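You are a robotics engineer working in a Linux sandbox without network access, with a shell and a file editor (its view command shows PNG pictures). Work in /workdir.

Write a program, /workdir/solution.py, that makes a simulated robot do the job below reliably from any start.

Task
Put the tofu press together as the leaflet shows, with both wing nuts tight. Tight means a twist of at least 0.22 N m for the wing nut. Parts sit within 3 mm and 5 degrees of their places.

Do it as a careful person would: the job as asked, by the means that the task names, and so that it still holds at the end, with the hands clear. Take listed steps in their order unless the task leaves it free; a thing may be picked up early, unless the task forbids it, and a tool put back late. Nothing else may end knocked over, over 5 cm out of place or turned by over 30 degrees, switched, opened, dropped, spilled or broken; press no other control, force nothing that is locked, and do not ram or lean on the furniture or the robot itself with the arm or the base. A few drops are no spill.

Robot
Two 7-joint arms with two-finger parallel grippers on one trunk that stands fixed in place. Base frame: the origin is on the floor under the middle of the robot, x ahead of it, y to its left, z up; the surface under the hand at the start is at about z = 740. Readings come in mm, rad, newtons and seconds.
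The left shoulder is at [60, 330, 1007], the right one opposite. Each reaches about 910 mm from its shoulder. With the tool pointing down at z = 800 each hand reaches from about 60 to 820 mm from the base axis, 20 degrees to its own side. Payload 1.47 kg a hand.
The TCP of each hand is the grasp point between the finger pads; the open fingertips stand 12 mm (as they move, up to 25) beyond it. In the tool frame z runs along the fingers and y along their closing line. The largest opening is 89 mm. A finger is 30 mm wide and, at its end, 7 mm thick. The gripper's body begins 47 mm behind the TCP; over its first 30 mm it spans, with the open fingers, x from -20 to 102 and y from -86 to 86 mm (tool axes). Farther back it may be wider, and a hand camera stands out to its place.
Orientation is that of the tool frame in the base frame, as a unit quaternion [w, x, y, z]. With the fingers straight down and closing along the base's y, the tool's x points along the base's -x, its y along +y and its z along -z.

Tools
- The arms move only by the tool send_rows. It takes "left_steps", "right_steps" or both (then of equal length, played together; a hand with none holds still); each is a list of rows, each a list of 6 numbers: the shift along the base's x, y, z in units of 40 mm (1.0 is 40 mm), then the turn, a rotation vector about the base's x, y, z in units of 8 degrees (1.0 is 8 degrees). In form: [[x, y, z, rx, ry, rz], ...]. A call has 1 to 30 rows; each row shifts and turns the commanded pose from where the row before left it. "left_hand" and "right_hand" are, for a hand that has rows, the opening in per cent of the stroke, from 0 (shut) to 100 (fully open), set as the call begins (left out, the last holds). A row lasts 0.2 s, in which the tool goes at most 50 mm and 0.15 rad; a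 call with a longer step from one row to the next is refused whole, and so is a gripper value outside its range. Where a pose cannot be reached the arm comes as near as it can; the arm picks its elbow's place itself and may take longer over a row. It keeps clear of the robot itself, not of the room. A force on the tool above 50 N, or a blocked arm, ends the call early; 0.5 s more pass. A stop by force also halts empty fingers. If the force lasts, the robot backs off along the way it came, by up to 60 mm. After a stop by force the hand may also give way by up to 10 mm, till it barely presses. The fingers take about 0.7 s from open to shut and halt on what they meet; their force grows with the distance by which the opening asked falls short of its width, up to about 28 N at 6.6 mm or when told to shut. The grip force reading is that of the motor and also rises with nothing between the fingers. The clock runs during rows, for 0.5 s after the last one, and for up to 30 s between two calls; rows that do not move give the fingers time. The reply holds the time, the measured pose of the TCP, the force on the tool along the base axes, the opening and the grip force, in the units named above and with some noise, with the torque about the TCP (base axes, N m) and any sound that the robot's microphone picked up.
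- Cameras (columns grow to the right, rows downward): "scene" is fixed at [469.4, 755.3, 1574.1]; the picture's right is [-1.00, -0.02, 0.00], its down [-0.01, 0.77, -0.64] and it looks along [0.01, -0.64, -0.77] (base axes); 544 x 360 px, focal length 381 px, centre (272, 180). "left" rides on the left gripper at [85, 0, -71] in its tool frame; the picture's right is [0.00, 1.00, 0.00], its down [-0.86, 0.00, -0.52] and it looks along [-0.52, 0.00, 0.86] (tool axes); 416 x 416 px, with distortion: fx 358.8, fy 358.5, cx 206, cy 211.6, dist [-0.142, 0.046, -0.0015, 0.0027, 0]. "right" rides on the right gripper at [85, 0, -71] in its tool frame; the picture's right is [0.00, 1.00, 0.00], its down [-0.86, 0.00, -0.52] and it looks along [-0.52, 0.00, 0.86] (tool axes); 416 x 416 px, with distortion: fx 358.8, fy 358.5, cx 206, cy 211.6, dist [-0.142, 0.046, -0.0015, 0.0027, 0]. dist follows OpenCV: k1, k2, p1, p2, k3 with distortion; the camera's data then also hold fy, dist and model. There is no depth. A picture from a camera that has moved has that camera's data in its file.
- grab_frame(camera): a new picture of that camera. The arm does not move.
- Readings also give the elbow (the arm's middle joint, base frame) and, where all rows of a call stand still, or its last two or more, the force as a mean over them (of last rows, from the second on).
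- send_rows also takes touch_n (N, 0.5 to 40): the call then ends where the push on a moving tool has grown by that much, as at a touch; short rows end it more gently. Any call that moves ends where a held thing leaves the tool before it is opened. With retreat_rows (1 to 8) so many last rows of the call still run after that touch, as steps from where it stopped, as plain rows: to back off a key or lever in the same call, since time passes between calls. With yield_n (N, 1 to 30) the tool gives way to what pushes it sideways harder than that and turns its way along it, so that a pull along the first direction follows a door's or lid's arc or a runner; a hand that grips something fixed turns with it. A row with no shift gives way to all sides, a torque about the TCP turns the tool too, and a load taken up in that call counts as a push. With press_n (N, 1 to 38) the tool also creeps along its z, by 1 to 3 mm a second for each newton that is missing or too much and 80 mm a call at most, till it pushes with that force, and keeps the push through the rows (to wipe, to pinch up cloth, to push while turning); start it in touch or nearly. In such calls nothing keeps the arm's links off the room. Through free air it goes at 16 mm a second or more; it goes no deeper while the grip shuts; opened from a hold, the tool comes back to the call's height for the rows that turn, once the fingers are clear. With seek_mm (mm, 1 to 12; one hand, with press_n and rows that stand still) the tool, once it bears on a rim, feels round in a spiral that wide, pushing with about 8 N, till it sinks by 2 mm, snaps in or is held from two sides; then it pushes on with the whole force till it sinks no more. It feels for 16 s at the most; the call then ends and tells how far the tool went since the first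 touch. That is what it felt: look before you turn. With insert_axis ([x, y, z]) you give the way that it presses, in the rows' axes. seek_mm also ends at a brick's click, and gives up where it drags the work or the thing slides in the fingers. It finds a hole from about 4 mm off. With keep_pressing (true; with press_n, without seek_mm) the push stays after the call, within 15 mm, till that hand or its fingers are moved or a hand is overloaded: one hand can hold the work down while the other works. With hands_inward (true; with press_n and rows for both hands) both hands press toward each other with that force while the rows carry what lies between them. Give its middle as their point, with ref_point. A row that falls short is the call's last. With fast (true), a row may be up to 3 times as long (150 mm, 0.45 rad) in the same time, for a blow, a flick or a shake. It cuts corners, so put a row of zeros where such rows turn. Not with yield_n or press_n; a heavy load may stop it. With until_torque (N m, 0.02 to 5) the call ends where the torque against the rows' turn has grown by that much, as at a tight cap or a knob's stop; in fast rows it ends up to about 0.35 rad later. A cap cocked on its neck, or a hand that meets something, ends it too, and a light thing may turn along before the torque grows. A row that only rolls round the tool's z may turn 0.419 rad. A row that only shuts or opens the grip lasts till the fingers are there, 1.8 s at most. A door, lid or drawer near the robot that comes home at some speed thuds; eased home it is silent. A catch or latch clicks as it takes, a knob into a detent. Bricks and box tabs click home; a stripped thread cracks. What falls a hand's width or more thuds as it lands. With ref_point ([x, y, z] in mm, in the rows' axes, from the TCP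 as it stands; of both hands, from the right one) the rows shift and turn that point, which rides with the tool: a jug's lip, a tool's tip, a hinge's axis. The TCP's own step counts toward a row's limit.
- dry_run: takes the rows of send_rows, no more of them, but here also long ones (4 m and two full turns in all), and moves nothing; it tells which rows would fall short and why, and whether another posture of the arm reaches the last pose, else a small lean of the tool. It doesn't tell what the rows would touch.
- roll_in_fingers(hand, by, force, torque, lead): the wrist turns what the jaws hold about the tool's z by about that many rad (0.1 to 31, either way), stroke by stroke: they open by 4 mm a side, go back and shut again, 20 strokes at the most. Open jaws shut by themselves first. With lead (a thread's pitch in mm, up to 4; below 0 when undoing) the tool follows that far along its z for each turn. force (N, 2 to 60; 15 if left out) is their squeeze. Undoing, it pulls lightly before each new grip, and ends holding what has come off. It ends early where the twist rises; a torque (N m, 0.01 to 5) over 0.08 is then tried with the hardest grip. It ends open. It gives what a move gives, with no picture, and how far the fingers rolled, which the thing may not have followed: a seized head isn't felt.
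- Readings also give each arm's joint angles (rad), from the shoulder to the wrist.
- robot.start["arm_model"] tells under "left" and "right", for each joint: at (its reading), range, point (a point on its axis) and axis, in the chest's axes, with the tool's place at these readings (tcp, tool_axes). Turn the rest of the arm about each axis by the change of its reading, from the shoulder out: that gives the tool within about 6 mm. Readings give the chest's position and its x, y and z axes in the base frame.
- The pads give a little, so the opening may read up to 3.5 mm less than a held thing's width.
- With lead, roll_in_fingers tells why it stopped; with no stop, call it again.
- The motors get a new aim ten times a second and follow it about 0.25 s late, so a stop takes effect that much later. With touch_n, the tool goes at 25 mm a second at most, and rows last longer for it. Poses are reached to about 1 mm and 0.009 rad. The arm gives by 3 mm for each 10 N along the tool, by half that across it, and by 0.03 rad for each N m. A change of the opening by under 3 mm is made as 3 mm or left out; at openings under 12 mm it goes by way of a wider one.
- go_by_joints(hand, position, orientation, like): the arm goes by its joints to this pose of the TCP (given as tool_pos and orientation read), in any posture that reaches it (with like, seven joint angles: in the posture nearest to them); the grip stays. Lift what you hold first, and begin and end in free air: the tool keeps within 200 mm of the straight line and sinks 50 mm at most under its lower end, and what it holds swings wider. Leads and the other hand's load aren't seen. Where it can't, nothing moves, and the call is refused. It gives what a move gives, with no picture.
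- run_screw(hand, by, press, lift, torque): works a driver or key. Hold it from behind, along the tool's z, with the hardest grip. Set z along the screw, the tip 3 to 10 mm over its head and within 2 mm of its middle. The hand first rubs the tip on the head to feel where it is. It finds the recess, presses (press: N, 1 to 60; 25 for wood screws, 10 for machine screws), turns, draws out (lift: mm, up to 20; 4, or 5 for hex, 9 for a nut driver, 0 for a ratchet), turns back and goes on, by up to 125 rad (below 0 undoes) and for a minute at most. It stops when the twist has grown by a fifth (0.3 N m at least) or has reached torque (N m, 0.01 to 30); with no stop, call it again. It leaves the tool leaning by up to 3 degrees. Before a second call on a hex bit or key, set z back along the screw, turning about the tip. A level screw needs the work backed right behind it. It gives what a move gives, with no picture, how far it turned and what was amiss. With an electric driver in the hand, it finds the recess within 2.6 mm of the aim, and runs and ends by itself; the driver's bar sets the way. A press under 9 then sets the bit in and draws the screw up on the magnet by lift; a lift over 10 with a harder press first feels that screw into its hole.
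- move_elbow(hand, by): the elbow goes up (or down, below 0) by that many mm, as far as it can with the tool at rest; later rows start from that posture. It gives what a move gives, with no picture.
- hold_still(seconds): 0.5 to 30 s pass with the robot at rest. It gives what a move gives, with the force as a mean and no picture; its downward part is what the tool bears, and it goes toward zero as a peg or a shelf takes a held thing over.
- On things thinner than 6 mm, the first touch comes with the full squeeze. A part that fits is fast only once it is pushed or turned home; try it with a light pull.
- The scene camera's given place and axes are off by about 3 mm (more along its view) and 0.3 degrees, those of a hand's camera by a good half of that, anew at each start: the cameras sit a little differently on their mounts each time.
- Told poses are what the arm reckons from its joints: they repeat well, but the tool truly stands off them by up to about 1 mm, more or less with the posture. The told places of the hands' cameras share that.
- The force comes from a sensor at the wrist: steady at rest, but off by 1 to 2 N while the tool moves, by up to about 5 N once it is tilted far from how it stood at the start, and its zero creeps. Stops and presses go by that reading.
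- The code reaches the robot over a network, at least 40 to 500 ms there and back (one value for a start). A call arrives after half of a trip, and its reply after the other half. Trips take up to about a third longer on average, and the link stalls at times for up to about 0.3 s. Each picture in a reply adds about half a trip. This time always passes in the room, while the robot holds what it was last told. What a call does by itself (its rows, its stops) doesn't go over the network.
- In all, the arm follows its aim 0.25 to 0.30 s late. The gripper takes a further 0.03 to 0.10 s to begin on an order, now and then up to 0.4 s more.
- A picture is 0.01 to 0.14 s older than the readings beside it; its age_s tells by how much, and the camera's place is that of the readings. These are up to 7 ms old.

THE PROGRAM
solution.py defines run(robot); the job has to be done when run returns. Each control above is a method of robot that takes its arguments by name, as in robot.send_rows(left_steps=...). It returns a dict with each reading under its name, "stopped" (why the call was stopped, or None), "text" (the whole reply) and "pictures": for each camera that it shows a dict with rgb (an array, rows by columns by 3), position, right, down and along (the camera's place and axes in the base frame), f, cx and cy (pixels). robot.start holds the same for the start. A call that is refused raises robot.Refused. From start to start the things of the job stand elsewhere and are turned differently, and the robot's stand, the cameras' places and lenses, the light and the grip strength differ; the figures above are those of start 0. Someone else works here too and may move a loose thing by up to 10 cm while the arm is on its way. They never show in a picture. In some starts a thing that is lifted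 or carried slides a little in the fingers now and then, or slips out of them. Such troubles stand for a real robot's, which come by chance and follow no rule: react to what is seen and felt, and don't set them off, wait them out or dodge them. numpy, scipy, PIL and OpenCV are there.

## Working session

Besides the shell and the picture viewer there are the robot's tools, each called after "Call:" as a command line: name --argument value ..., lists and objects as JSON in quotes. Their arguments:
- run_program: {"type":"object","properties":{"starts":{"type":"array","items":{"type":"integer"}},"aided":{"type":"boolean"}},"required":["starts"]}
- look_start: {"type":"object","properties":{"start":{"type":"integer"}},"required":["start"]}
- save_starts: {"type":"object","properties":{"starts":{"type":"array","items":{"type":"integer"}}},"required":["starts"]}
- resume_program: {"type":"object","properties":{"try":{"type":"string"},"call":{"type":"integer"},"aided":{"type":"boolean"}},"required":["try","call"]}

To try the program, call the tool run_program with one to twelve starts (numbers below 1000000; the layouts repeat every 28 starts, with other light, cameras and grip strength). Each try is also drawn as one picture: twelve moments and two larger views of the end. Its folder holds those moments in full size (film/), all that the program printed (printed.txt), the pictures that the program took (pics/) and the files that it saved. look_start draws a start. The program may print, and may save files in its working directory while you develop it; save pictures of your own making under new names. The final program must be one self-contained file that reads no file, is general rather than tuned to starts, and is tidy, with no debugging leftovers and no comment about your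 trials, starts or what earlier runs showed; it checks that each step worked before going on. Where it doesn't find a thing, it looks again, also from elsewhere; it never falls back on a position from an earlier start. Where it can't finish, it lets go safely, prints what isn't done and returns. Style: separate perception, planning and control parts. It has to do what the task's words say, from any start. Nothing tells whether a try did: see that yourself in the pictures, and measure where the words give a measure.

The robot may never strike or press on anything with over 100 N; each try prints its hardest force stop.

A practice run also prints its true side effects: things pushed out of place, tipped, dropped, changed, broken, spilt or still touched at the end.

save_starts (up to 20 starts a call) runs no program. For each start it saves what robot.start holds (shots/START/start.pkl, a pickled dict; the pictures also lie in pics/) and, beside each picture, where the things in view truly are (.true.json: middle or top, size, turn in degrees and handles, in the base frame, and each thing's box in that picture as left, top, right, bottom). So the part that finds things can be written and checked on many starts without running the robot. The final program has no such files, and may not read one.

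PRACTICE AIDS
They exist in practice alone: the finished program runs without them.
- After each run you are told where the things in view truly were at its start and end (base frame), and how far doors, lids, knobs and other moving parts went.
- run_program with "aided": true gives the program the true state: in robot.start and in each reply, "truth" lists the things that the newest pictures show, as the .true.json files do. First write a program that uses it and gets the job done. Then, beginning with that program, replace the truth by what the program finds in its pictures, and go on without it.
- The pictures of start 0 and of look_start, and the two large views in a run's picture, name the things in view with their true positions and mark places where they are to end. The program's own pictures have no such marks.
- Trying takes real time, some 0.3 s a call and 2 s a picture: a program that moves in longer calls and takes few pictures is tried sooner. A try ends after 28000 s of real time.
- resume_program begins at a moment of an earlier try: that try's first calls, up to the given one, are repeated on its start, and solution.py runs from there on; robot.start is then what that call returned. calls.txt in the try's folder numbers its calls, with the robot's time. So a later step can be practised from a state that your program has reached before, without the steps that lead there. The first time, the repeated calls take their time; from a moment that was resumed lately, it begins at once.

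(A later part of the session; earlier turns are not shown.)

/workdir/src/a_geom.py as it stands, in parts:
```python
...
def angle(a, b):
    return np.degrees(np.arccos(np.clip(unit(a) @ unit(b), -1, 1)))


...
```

View /workdir/runs/042_start1024/film.png

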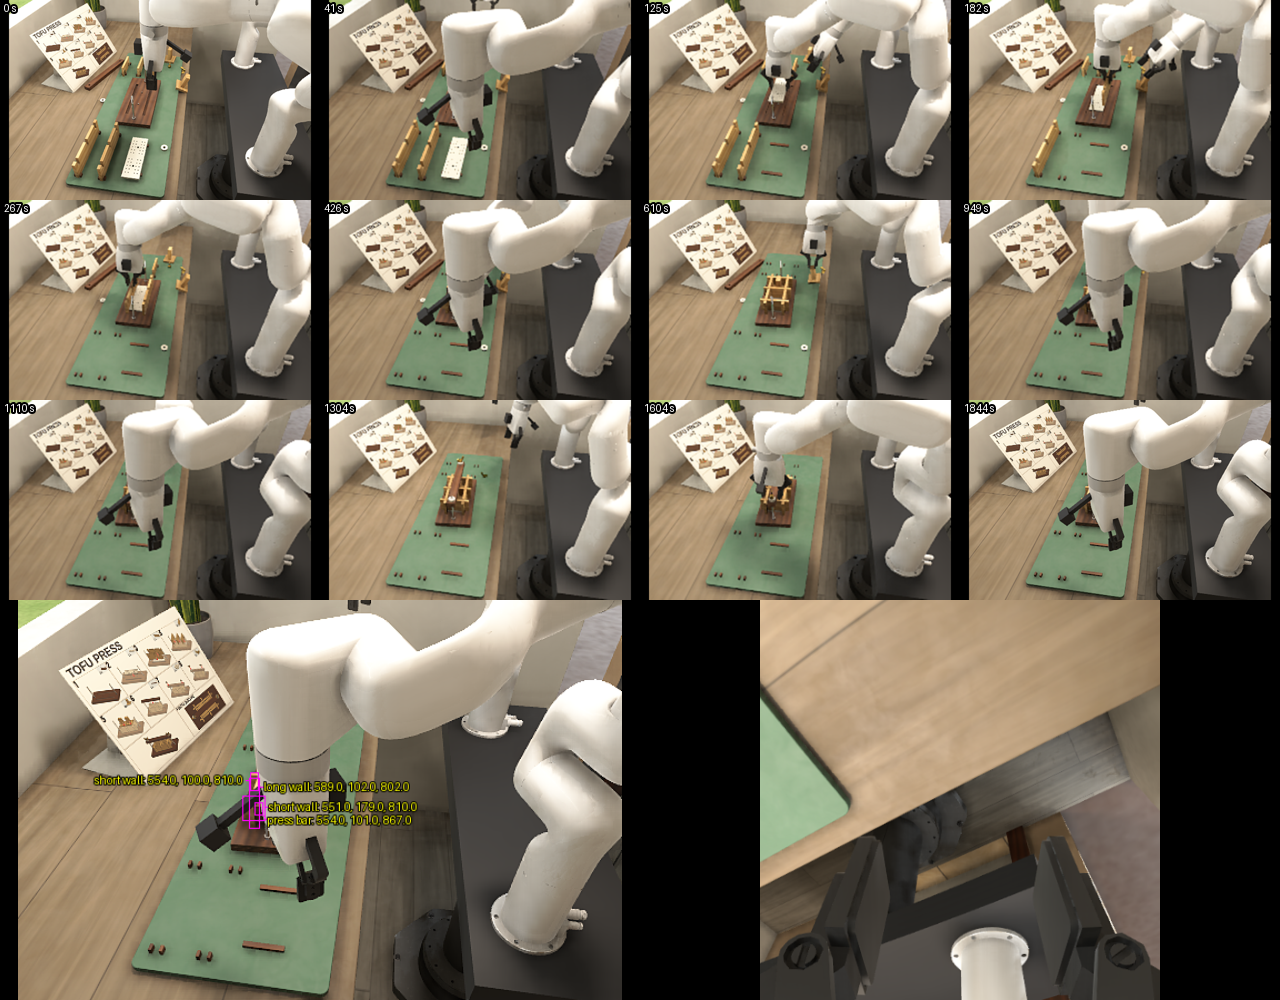

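View /workdir/runs/042_start1029/film.png

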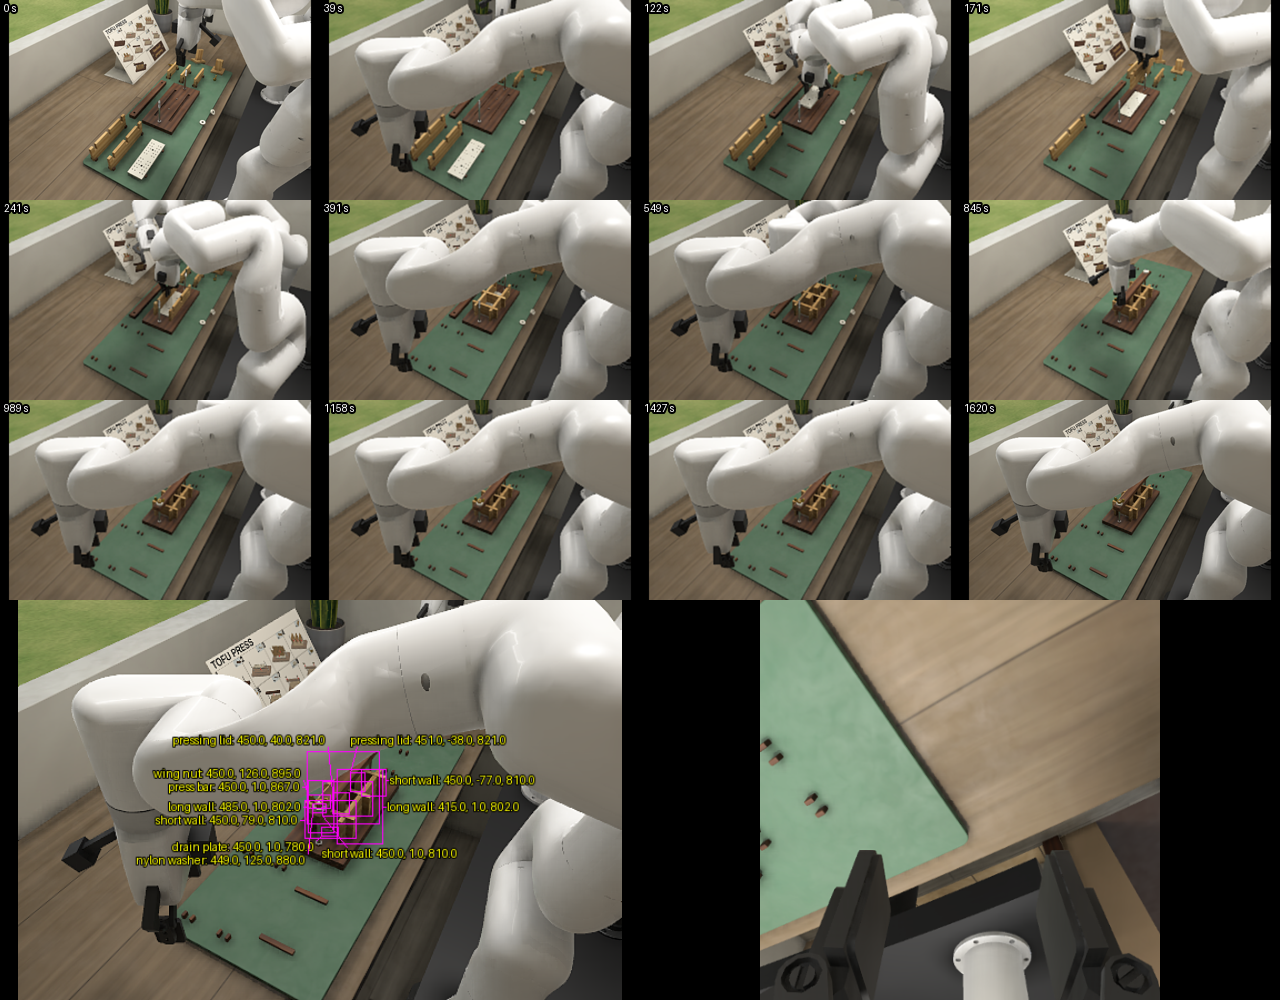

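View /workdir/runs/042_start1032/film.png

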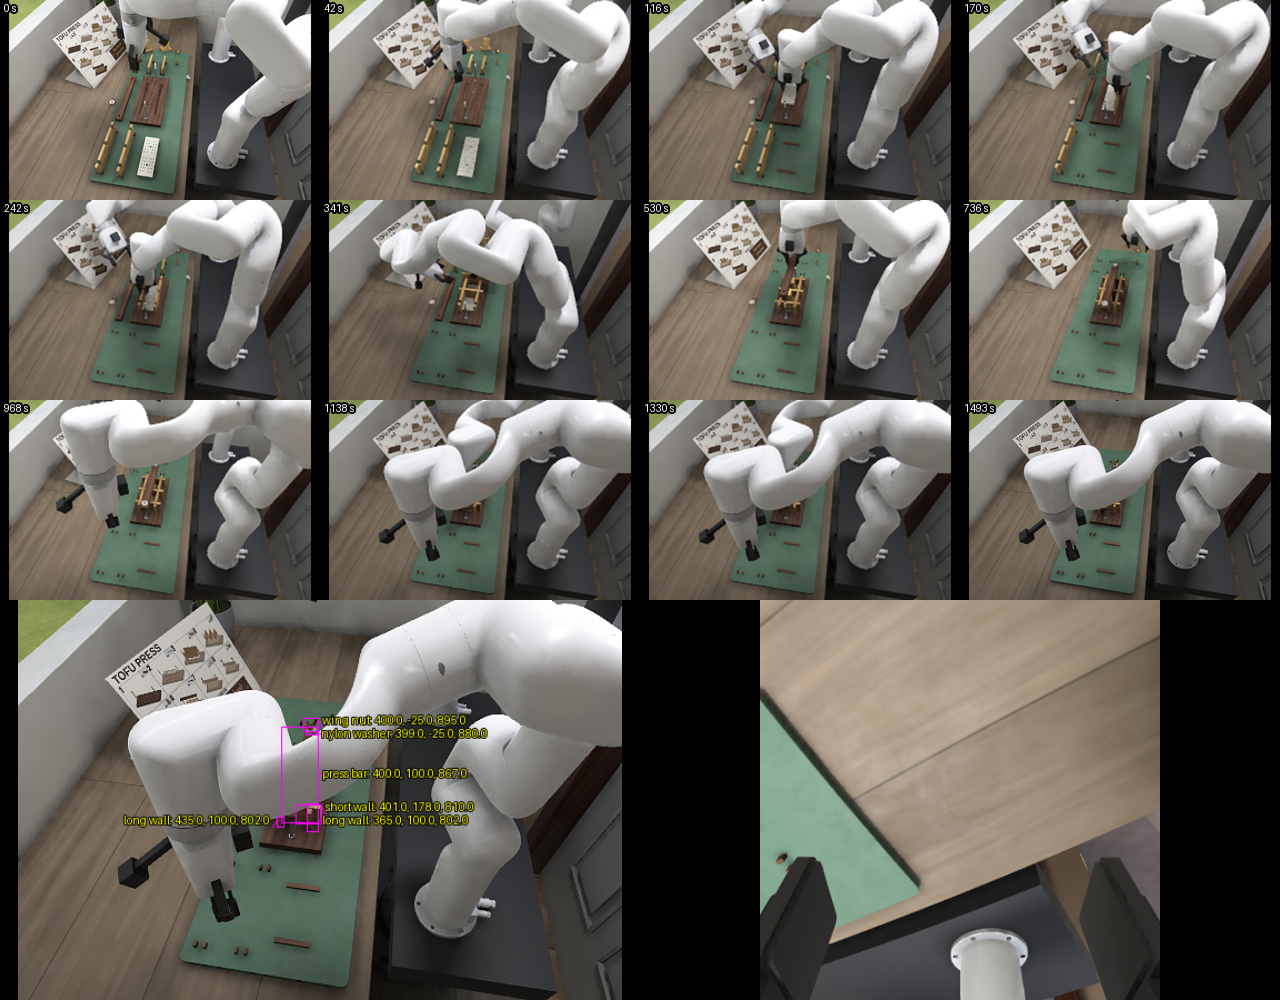

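View /workdir/runs/042_start1003/film.png

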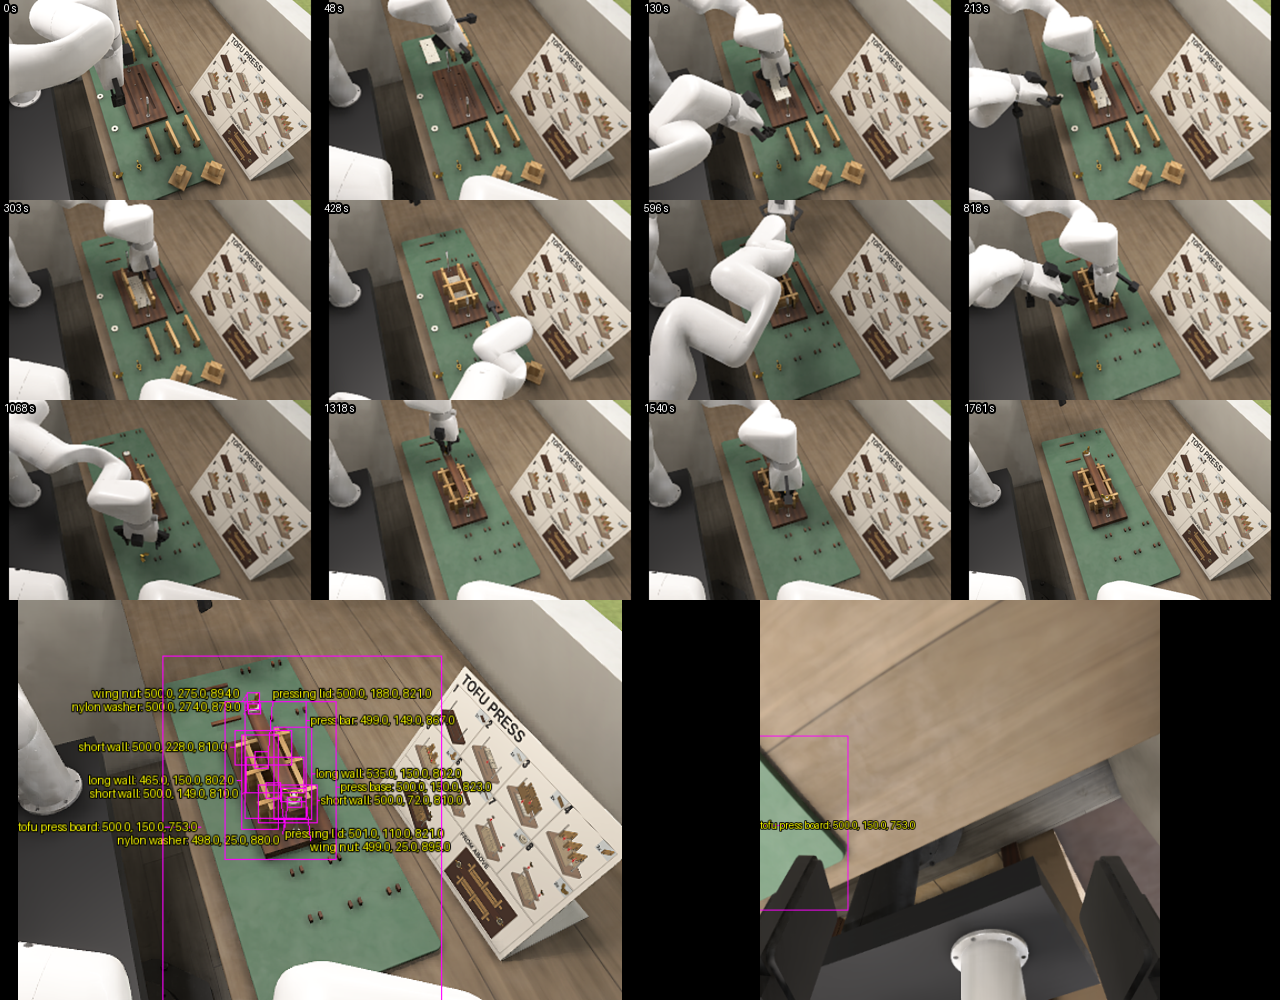

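```bash
cd /workdir && cmp solution.py tmp/final_v1.py && echo same; ls src; wc -l src/*
```

```text
same
a_geom.py
b_shapes.py
c_models.py
d_vision.py
e_scene.py
f_read.py
k_kin.py
m_plan.py
n_grasp.py
p_control.py
q_observe.py
r_job.py
   102 src/a_geom.py
   137 src/b_shapes.py
   178 src/c_models.py
   385 src/d_vision.py
    90 src/e_scene.py
   207 src/f_read.py
    95 src/k_kin.py
   131 src/m_plan.py
   444 src/n_grasp.py
   267 src/p_control.py
   223 src/q_observe.py
   407 src/r_job.py
  2666 total
```

```bash
cd /workdir && cmp solution.py tmp/final_v1.py && echo same; ls runs/042_start1024/pics | grep -v json | tr '\n' ' '; echo; ls runs/042_start1024/film; cat mont.py
```

```text
same
000_left.png 000_right.png 000_scene.png 006_left.png 010_right.png 013_right.png 015_right.png 018_right.png 020_right.png 023_right.png 027_left.png 029_left.png 032_left.png 034_left.png 037_left.png 039_left.png 043_left.png 058_left.png 059_right.png 061_left.png 062_right.png 073_left.png 074_right.png 081_left.png 092_left.png 093_right.png 095_left.png 096_right.png 110_left.png 111_right.png 117_left.png 127_left.png 128_right.png 130_left.png 131_right.png 144_left.png 145_right.png 151_left.png 162_left.png 163_right.png 166_left.png 167_right.png 175_left.png 176_right.png 181_right.png 191_right.png 192_left.png 194_right.png 195_left.png 204_right.png 205_left.png 211_right.png 222_right.png 223_left.png 225_right.png 226_left.png 234_right.png 235_left.png 239_right.png 246_right.png 247_left.png 250_right.png 251_left.png 260_right.png 261_left.png 266_left.png 275_left.png 276_right.png 280_left.png 281_right.png 296_left.png 297_right.png 299_left.png 300_right.png 314_left.png 315_right.png 317_left.png 318_right.png 332_left.png 334_left.png 337_left.png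 339_left.png 341_left.png 343_left.png 348_right.png 356_right.png 357_left.png 359_right.png 360_left.png 370_right.png 371_left.png 376_right.png 385_right.png 386_left.png 388_right.png 389_left.png 398_right.png 399_left.png 403_left.png 405_left.png 407_left.png 411_left.png 413_left.png 415_left.png 419_left.png 428_left.png 429_right.png 431_left.png 432_right.png 441_left.png 442_right.png 446_left.png 456_left.png 457_right.png 459_left.png 460_right.png 466_left.png 467_right.png 472_left.png 474_left.png 479_right.png 482_right.png 484_right.png 486_right.png 488_right.png 497_right.png 498_left.png 500_right.png 501_left.png 511_right.png 513_right.png 557_left.png 569_left.png 571_left.png 574_left.png 578_right.png 581_right.png 584_right.png 587_right.png 606_right.png 608_right.png 612_right.png 615_right.png 617_right.png 620_right.png 623_right.png 633_right.png 635_right.png 639_right.png 642_right.png 644_right.png 647_right.png 651_left.png 667_left.png 670_left.png 673_right.png 676_right.png 678_right.png 680_right.png 684_left.png 696_left.png 698_left.png 700_left.png 704_left.png 706_left.png 709_left.png 712_left.png 721_left.png 722_right.png 724_left.png 725_right.png 736_left.png 738_left.png 783_left.png 793_right.png 811_left.png 824_right.png 842_left.png 858_right.png 915_left.png 928_left.png 930_left.png 932_left.png 934_left.png 
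00_0s.png
01_41s.png
02_125s.png
03_182s.png
04_267s.png
05_426s.png
06_610s.png
07_949s.png
08_1110s.png
09_1304s.png
10_1604s.png
11_1844s.png
import cv2,numpy as np,sys,glob
# usage: mont.py scale cols files...
sc=float(sys.argv[1]); cols=int(sys.argv[2]); fs=sys.argv[3:]
ims=[]
for f in fs:
    im=cv2.imread(f)
    im=cv2.resize(im,None,fx=sc,fy=sc,interpolation=cv2.INTER_CUBIC if sc>=1 else cv2.INTER_AREA)
    cv2.putText(im,f.split('/')[-1][:-4],(3,14),0,0.5,(0,255,255),1)
    ims.append(im)
H=max(i.shape[0] for i in ims); W=max(i.shape[1] for i in ims)
ims=[cv2.copyMakeBorder(i,0,H-i.shape[0],0,W-i.shape[1],0) for i in ims]
while len(ims)%cols: ims.append(np.zeros_like(ims[0]))
cv2.imwrite('tmp/m.png',np.vstack([np.hstack(ims[i:i+cols]) for i in range(0,len(ims),cols)]))
```

```bash
cd /workdir && cat src/r_job.py
```

```text
class Insertion:
    """Brings the part that an arm holds from above its seat into it, by sight and by feel."""

    def __init__(self, plan, mover, observer):
        self.arm, self.seat, self.rise = plan.arm, plan.seat, plan.rise
        self.mover, self.observer, self.scene = mover, observer, mover.scene
        self.on_base = inv(self.scene.base) @ plan.goal

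    @property
    def place(self):
        return self.scene.base @ self.on_base

    def tool_at(self, height, aside=(0, 0)):
        return shifted(self.place, [*aside, height]) @ inv(self.arm.in_hand)

    def left(self):
        """How far the part still is above where it belongs."""
        self.arm.check_hold()
        return (self.arm.tool @ self.arm.in_hand - self.place)[2, 3]

    def ends(self):
        """Points near both ends of the part, in the tool frame."""
        return apply(self.arm.in_hand, 0.8 * np.outer((1, -1), X) * self.seat.kind.corners[:, 0].max())

    def line_up(self):
        """Bring the part close above its seat, with the other arm's camera watching from the side."""
        arm, low = self.arm, self.seat.entry + 8
        self.mover.travel(arm, self.tool_at(self.rise))
        self.mover.stand_by(arm.other, [self.tool_at(low), self.tool_at(0), backed(self.tool_at(0), 45)])
        for look in range(4):
            slid = self.observer.align(arm)
            if self.scene.obstacles().clearance(hand_shape(arm.width), [self.tool_at(self.depth() + 5)])[0] < 0:
                raise Trouble(f"the {self.seat.kind.name} has slid too far in the fingers")
            if look and slid < 3:
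                return
            if slid > 8:
                arm.settle(self.tool_at(self.rise), 2)
            arm.settle(self.tool_at(low), 1.5)

    def depth(self):
        """How low to aim: past the seat, but short of it with a washer, since a push would tip the bar."""
        if self.seat.kind is not WASHER:
            return -3
        fingers = apply(self.tool_at(0), finger_shape(self.arm.width).corners())
        return 1.5 + max(0, self.place[2, 3] - 4 - fingers[..., 2].min())

    def lower(self, spiral):
        """Go straight down, at a few spots close together and then feeling round; tells whether the part went in."""
        arm, seat = self.arm, self.seat
        for aside in ((0, 0), (0, 0), (0.8, 0), (-0.8, 0), (0, 0.8), (0, -0.8)):
            arm.settle(self.tool_at(seat.entry + 2, aside), 0.35, self.ends(), 5)
            arm.feel((self.depth() - self.left()) * Z, 4, 2)
            trace('   left', self.left(), offset(arm.tool @ arm.in_hand, self.place) * RD)  #DEV
            if self.left() < max(seat.entry - 5, seat.inside):
                break
        if self.left() > seat.inside and spiral:
            arm.send([STILL] * 3, press_n=9, seek_mm=spiral, insert_axis=[0, 0, -1])
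            trace('   sought', self.left(), offset(arm.tool @ arm.in_hand, self.place) * RD, arm.read('ft_force'))  #DEV
            arm.feel(1.5 * Z, 30)
            return self.left() < seat.inside + 1.5
        return self.left() < seat.inside

    def slide_in(self):
        """Stand a long wall just beside its groove and slide it over; if one end hangs on, draw it after the other."""
        arm, place = self.arm, self.place
        inward = place[:3, 1] * np.sign((self.scene.base[:3, 3] - place[:3, 3]) @ place[:3, 1])
        arm.settle(self.tool_at(self.seat.entry + 2, -1.2 * inward[:2]), 0.6, self.ends())
        force, torque = arm.wrench()

        def push(shift, press):
            arm.send([np.r_[shift, 0, 0, 0], STILL, STILL], press_n=press, insert_axis=[0, 0, -1])
            trace('      push', *[v @ np.array([place[:3, 0], inward, Z]).T for v in ((arm.tool @ arm.in_hand - place)[:3, 3], logm((arm.tool @ arm.in_hand @ inv(place))[:3, :3]) * 57.3, arm.wrench()[0] - force, 10 * (arm.wrench()[1] - torque))])  #DEV

        arm.feel((GROOVE_DEPTH - self.left()) * Z, 3, 2)
        push(0 * Z, 6)
        for _ in range(12):
            if abs(self.left() - GROOVE_DEPTH - 1) > 2.4 or (arm.tool @ arm.in_hand - place)[:3, 3] @ inward > 2.5:
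                break
            push(0.9 * inward, 6)
        low_end, before = np.cross(inward, Z) * np.sign((arm.wrench()[1] - torque) @ inward), GROOVE_DEPTH
        for _ in range(12):
            if not 1.2 < self.left() < GROOVE_DEPTH - 1:
                break
            load, sunk, before = (arm.wrench()[0] - force) * [1, 1, 0], before - self.left(), self.left()
            if sunk > 0.7 or load @ low_end < -5.5:
                push(0.4 * load, 10)
            else:
                push(0.4 * (load @ inward + 1) * inward + low_end, 6)
        return self.left() < self.seat.inside

    def start_thread(self):
        """Turn a nut that bears on its rod; tells whether the thread then holds it against a light pull."""
        arm = self.arm
        self.mover.park(arm.other)
        arm.roll(WINDING - arm.winding, 10, press_n=4, until_torque=0.25)
        trace('   turned', self.left(), arm.read('ft_force'), arm.twist())  #DEV
        arm.send([np.r_[1.2 * Z, 0, 0, 0], STILL])
        holds = arm.feel(5 * Z, 3.5, 0.7)
        trace('   pulled', holds, self.left(), arm.read('ft_force'))  #DEV
        return holds and arm.holds()

    def attempt(self, spiral):
        """Tells whether the part has gone in."""
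        self.line_up()
        if self.seat.kind is LONG_WALL:
            return self.slide_in()
        return self.lower(spiral) and (self.seat.kind is not NUT or self.start_thread())


class Handler:
    """Takes parts, passes them from hand to hand, puts them on their seats and sets them down."""

    def __init__(self, mover, observer):
        self.mover, self.observer, self.scene = mover, observer, mover.scene

    def grasp(self, part, plan):
        """Go the last bit to a part and close the fingers on it."""
        arm, grip, name = plan.arm, plan.grip, part.kind.name
        tool = part.pose @ grip.first
        touched = not arm.settle(backed(tool, 38)) or arm.creep(offset(backed(tool, 38), tool), 5, 4)
        trace('   at part', offset(arm.tool, tool) * RD, touched)  #DEV
        if touched and gap(arm.tool, tool)[0] > 3:
            raise Trouble(f"the fingers met something short of the {name}")
        if touched:
            arm.feel(-1.0 * tool[:3, 2], 30)
        if grip.grounded:
            arm.grip(grip.width + 7)
            if arm.probe(-4.2 * Z, 0.8):
                arm.feel(0.5 * Z, 30)
        miss = apply(inv(arm.tool), tool[:3, 3]) * [1, 0, 1]
        arm.grip(0)
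        trace('   gripped', arm.width, grip.width, arm.read('ft_force'))  #DEV
        if not (-4 < arm.width - grip.width < 3 if grip.firm else arm.width > 1.5):
            raise Trouble(f"the fingers closed to {arm.width:.0f} mm on the {name}")
        arm.held, arm.in_hand, arm.held_width, part.held = part, shifted(inv(grip.hold), miss), arm.width, True
        arm.may_turn = part.kind.small and not grip.seats

    def pick(self, part, plan):
        arm = plan.arm
        part.failed.append((arm, plan.grip.hold))
        self.mover.park(arm.other)
        self.mover.unwind(arm)
        self.mover.travel(arm, backed(part.pose @ plan.grip.first, STAND_OFF), width=plan.opening)
        self.observer.confirm(part, arm)
        part.inspected = False
        self.grasp(part, plan)
        below_mat = self.scene.mat[2, 3] - apply(part.pose, part.kind.corners)[:, 2].min()
        height = arm.tool[2, 3] + 20 + max(below_mat, 0)
        stuck = all(arm.feel((height - arm.tool[2, 3]) * Z, 7, 4) for _ in range(2))
        arm.check_hold()
        if stuck:
            self.let_go(arm)
            raise Trouble(f"the {part.kind.name} does not come up")
        if part.kind.radius < 60:
            self.mover.draw_in(arm)
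        inject(self, arm)  #DEV

    def pass_over(self, part, plan):
        """Hold a part out with one hand and take it with the other."""
        giver, taker = plan.giver.arm, plan.arm
        self.mover.travel(giver, plan.giver.goal @ inv(giver.in_hand))
        self.observer.check_grasp(giver, [giver.look()])
        giver.settle(plan.giver.goal @ inv(giver.in_hand), 2)
        part.failed.append((taker, plan.grip.hold))
        self.mover.travel(taker, backed(plan.giver.goal @ plan.grip.hold, STAND_OFF), True, plan.opening)
        self.observer.confirm_held(giver, taker)
        self.grasp(part, plan)
        self.let_go(giver)
        part.held = True
        taker.check_hold()

    def let_go(self, arm, spare=10):
        """Open the fingers a little and draw them off the part."""
        part, arm.held = arm.held, None
        part.pose, part.held = arm.tool @ arm.in_hand, False
        arm.grip(arm.held_width + spare)
        arm.feel(-45 * arm.tool[:3, 2], 12, 5)

    def seat(self, plan):
        arm, part, insertion = plan.arm, plan.arm.held, Insertion(plan, self.mover, self.observer)
        for spiral in (0, 0, 2, 3.5):
            if insertion.attempt(spiral):
                break
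            self.withdraw(arm)
        else:
            raise Trouble(f"the {part.kind.name} does not go in")
        self.let_go(arm)
        if part.kind is not NUT:
            part.pose = insertion.place
        if not self.observer.is_seated(part, plan.seat, arm):
            raise Trouble(f"the {part.kind.name} is not on its seat")

    def set_down(self, plan):
        arm, part, rise = plan.arm, plan.arm.held, plan.rise + 15 * plan.arm.may_turn
        self.mover.travel(arm, raised(plan.goal, rise) @ inv(arm.in_hand))
        if arm.feel(-(rise + (-1 if part.kind.small else 4)) * Z, 4):
            arm.feel(0.7 * Z, 30)
        self.let_go(arm, 10 if plan.grip.firm else max(10, 52 - arm.held_width))
        self.observer.relocate(part)

    def withdraw(self, arm):
        """Draw the hand out into the open: upward with a part, else back along the fingers."""
        for _ in range(5):
            if self.mover.obstacles(arm, beside=True).clearance(arm.shape(), [arm.tool])[0] > 12:
                return
            arm.feel(18 * (Z if arm.held else -arm.tool[:3, 2]), 20, 5)

    def recover(self):
        """Free the hands after a step that went wrong, and find what they have lost."""
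        lost = []
        for arm in self.mover.arms:
            arm.send([STILL] * 3)
            if arm.held and not arm.holds():
                lost.append((arm.held, arm.tool[:3, 3]))
                arm.held = None
            if not arm.held:
                if arm.read("finger_force") > 5 and arm.width > 1.5:
                    arm.grip(arm.width + 10)
                self.withdraw(arm)
        for arm in self.mover.arms:
            if arm.held:
                self.withdraw(arm)
                self.set_down(plan_putting_back(self.scene, arm, self.mover.obstacles(arm)))
        for part, spot in lost:
            if part.held:
                self.observer.relocate(part, spot)
        self.observer.account_for_bumps()
        if self.observer.press_in_doubt:
            self.observer.find_press()


class Screwer:
    """Turns a nut with the pads on its hub and along its wings, half a turn at a stroke."""

    TIGHT, OPENING = 0.33, 54   # N m, with room to spare over the 0.22 asked for; mm

    def __init__(self, mover, observer):
        self.mover, self.observer, self.scene = mover, observer, mover.scene

    def centred(self, nut, tool):
        """A pose at a nut, moved a little toward where its rod first stood, lest the grips walk the press away."""
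        away = ((self.scene.first_base - self.scene.base) @ nut.on_base)[:3, 3] * [1, 1, 0]
        return shifted(tool, away / max(1, np.linalg.norm(away)))

    def approach(self, nut):
        arm, tool = plan_turning(nut.pose, self.mover.arms, self.scene.obstacles([nut]))
        hold = inv(nut.pose) @ tool
        self.mover.travel(arm, backed(tool, 25), width=self.OPENING)
        if not self.observer.is_seated(nut, nut.seat, arm):
            raise Trouble("the wing nut is not on its rod")
        tool = self.centred(nut, nut.pose @ hold)
        self.mover.travel(arm, backed(tool, 25), width=self.OPENING)
        if not arm.settle(tool, 0.4, tries=6):
            raise Trouble("the fingers met something at the wing nut")
        return arm

    def snug(self, arm, zero):
        """Go on in small steps; gives how far they went and whether the nut is tight."""
        for steps in range(1, 16):
            arm.roll(2, 3)
            trace('      twist', arm.twist() - zero)  #DEV
            if arm.twist() - zero > self.TIGHT:
                return 2 * steps, True
        return 2 * steps, False

    def turn(self, nut, degrees, per_row):
        """Turn a nut down by so much, or until it is tight; gives how far it went and whether it is."""
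        arm, done, tight = self.approach(nut), 0, False
        while done < degrees - 1 and not tight:
            if arm.winding > WINDING - 63:
                arm.roll(-180, 20)
            zero = arm.twist()
            arm.grip(0)
            if not 12 < arm.width < 22:
                raise Trouble("the fingers missed the hub of the wing nut")
            stroke = min(180, degrees - done, WINDING - arm.winding)
            went, stopped = (0, True) if nut.bears else arm.roll(stroke, per_row, until_torque=0.16)
            more, tight = self.snug(arm, zero) if stopped else (0, False)
            nut.bears = stopped and arm.twist() - zero > 0.07
            trace('   stroke', went, stopped, more, tight, arm.read('ft_force'), arm.twist(), arm.width)  #DEV
            done, sunk = done + went + more, THREAD_PITCH * (went + more) / 360
            nut.on_base = raised(nut.on_base, -sunk) @ pose(R=turn(Z, -went - more))
            arm.send([np.r_[-sunk * Z, 0, 0, 0], STILL, STILL], self.OPENING)
        self.scene.move_base(self.scene.base)
        arm.feel(25 * Z, 12, 5)
        return done, tight


# ======================================================================================
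# The job.
# ======================================================================================
class Job:
    """The order of the work, and what is left of it."""

    ATTEMPTS = 24

    def __init__(self, robot):
        self.scene = Scene()
        self.mover = Mover(robot, self.scene)
        self.observer = Observer(self.mover)
        self.handler = Handler(self.mover, self.observer)
        self.screwer = Screwer(self.mover, self.observer)
        self.tight, self.misplaced = False, []

    def persist(self, step, *arguments):
        """Repeat a step until it tells that it is done, getting out of trouble in between."""
        troubled = False
        for _ in range(self.ATTEMPTS):
            try:
                if troubled:
                    self.handler.recover()
                troubled = False
                checkpoint(self)  #DEV
                if step(*arguments):
                    return
            except Impasse:
                raise
            except Exception as trouble:
                print(f"Trying again: {trouble}.")
                trace('TROUBLE', trouble if isinstance(trouble, Trouble) else __import__('traceback').format_exc())  #DEV
                troubled = True
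        raise Trouble("a step failed again and again")

    def bring(self, kind):
        """Bring a part of this kind to a seat, or at least nearer to it."""
        if not (self.scene.loose(kind) or self.observer.hunt(kind)):
            raise Impasse(f"no {kind.name} is to be seen")
        for part in self.scene.loose(kind):
            if not part.inspected:
                self.observer.inspect(part)
        plan, part = plan_next(self.scene, kind, self.mover.arms, self.mover.obstacles_without)
        trace(kind.name, 'SEAT' if plan.seat else 'DOWN', plan.arm.side, 'cost', plan.cost, part.pose[:3, 3], 'tilt', angle(part.pose[:3, 2], Z), 'lean', angle((part.pose @ plan.grip.first)[:3, 2], -Z), angle((plan.goal @ plan.grip.hold)[:3, 2], -Z), 'w', plan.grip.width, 'skew', plan.grip.skew, 'firm', plan.grip.firm, 'to', plan.goal[:3, 3], angle(plan.goal[:3, 2], Z))  #DEV
        self.handler.pick(part, plan.giver or plan)
        if plan.giver:
            trace('   PASS at', plan.giver.goal[:3, 3], 'giver cost', plan.giver.cost, 'leans', angle((plan.giver.goal @ plan.giver.grip.hold)[:3, 2], -Z), angle((plan.giver.goal @ plan.grip.hold)[:3, 2], -Z))  #DEV
            self.handler.pass_over(part, plan)
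        if plan.seat:
            self.handler.seat(plan)
        else:
            self.handler.set_down(plan)
        return bool(plan.seat)

    def run_down(self, nut):
        """Spin a nut down to just above its washer; further alone, it would tip the bar."""
        above = nut.on_base[2, 3] - nut.seat.pose[2, 3] - 1.2
        if above > 0.3:
            self.screwer.turn(nut, 360 * above / THREAD_PITCH, 20)
        nut.run_down = True
        return True

    def tighten(self):
        """Tighten the nuts by turns, until one is found still tight after the other was made so."""
        other_tight = False
        for nut in self.scene.seated(NUT)[::-1] * 12:
            turned, tight = self.screwer.turn(nut, 180, 5)
            self.tight, other_tight = tight and other_tight and turned < 40, tight
            if self.tight:
                break
        return self.tight

    def advance(self):
        """Take the next step that the state of the press calls for; tells whether it got done."""
        for nut in self.scene.seated(NUT):
            if not nut.run_down:
                return self.run_down(nut)
        for seat in SEATS:
            if seat in self.scene.free_seats(seat.kind):
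                return self.bring(seat.kind)
        return self.tighten()

    def look_over(self):
        self.misplaced = self.observer.misplaced()
        return True

    def do(self):
        self.persist(self.observer.survey)
        for _ in range(2 * len(SEATS)):
            if not self.tight:
                self.persist(self.advance)
        self.persist(self.look_over)

    def leave(self):
        """Let go of everything and take the hands out of the way."""
        for step in [self.handler.recover] + [functools.partial(self.mover.park, arm) for arm in self.mover.arms]:
            for _ in range(3):
                try:
                    step()
                    break
                except Exception as trouble:
                    print(f"While leaving: {trouble}.")

    def undone(self):
        empty = [seat for seat in SEATS if seat in self.scene.free_seats(seat.kind)]
        return ([f"a {seat.kind.name} is not in place" for seat in empty]
                + [f"a {part.kind.name} seems to be off its place" for part in self.misplaced]
                + ["the wing nuts are not tight"] * (not self.tight))


def run(robot):
    job = Job(robot)
    restore(job)  #DEV
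    try:
        job.do()
    except Trouble as trouble:
        print(f"Giving up: {trouble}.")
    job.leave()
    print("Not done: " + "; ".join(job.undone()) + "." if job.undone() else "The press is together and tight.")
```

```bash
cd /workdir && P=runs/042_start1024/pics; python mont.py 1 3 $P/073_left.png $P/074_right.png $P/144_left.png $P/234_right.png $P/235_left.png $P/928_left.png $P/930_left.png $P/932_left.png $P/934_left.png
cat > tmp/rel.py <<'E'
import numpy as np
ends = {
1024: [(519,100,802),(589,102,802),(554,100,810),(557,23,810),(551,179,810),(553,139,821),(555,62,821),(554,101,867),(558,-24,881),(549,226,880),(549,226,894),(559,-24,896)],
1010: [(652,-1,780),(617,-1,802),(687,-2,802),(652,-1,810),(653,77,810),(651,-79,810),(652,-39,821),(653,39,821),(652,-1,867),(649,-125,880),(654,124,880),(654,124,895),(650,-126,895)],
1035: [(498,49,780),(463,49,802),(533,50,802),(498,50,810),(499,-28,810),(498,128,810),(499,11,821),(497,89,821),(498,50,867),(498,-75,880),(498,175,880),(498,175,895),(499,-75,895)],
1015: [(501,-51,780),(466,-50,802),(536,-50,802),(501,-50,810),(502,28,810),(501,-128,810),(502,-11,821),(501,-89,821),(502,-50,867),(501,-175,880),(502,75,880),(502,75,895),(500,-175,895)],
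1029: [(450,1,780),(415,1,802),(485,1,802),(450,79,810),(450,1,810),(450,-77,810),(451,-38,821),(450,40,821),(450,1,867),(449,125,880),(449,-124,880),(450,-124,895),(450,126,895)],
1032: [(400,100,780),(365,100,802),(435,100,802),(400,22,810),(400,100,810),(401,178,810),(401,139,821),(401,61,821),(400,100,867),(399,-25,880),(401,225,880),(401,225,895),(400,-25,895)],
1003: [(500,150,780),(465,150,802),(535,150,802),(500,149,810),(500,228,810),(500,72,810),(501,110,821),(500,188,821),(499,149,867),(498,25,880),(500,274,879),(500,275,894),(499,25,895)]}
base={1024:(550,100),1010:(650,0),1035:(500,50),1015:(500,-50),1029:(450,0),1032:(400,100),1003:(500,150)}
S=np.array([(0,0,780),(35,0,802),(-35,0,802),(0,0,810),(0,78,810),(0,-78,810),(0,39,821),(0,-39,821),(0,0,867),(0,125,880),(0,-125,880),(0,125,895),(0,-125,895)],float)
for k,v in ends.items():
    P=np.array(v,float)-[*base[k],0]
    Q=S[np.linalg.norm(P[:,None]-S,axis=2).argmin(1)]
    p,q=P[:,0]+1j*P[:,1],Q[:,0]+1j*Q[:,1]
    r=((p-p.mean())*np.conj(q-q.mean())).sum(); r/=abs(r); t=p.mean()-r*q.mean()
    e=np.hypot(abs(p-r*q-t),P[:,2]-Q[:,2])
    print(k,'press shift %.1f mm %.1f deg'%(abs(t),np.degrees(np.angle(r))),'worst on the press %.1f'%e.max(),'worst vs first place %.1f'%np.linalg.norm(P-Q,axis=1).max())
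E
python tmp/rel.py
```

```text
1024 press shift 4.0 mm 2.1 deg worst on the press 1.2 worst vs first place 9.1
1010 press shift 2.2 mm -1.0 deg worst on the press 1.2 worst vs first place 4.1
1035 press shift 1.9 mm 0.2 deg worst on the press 1.0 worst vs first place 3.0
1015 press shift 1.3 mm -0.4 deg worst on the press 1.0 worst vs first place 2.0
1029 press shift 0.9 mm 0.0 deg worst on the press 1.3 worst vs first place 1.4
1032 press shift 0.3 mm -0.3 deg worst on the press 0.9 worst vs first place 1.0
1003 press shift 0.4 mm -0.2 deg worst on the press 1.5 worst vs first place 2.0
```

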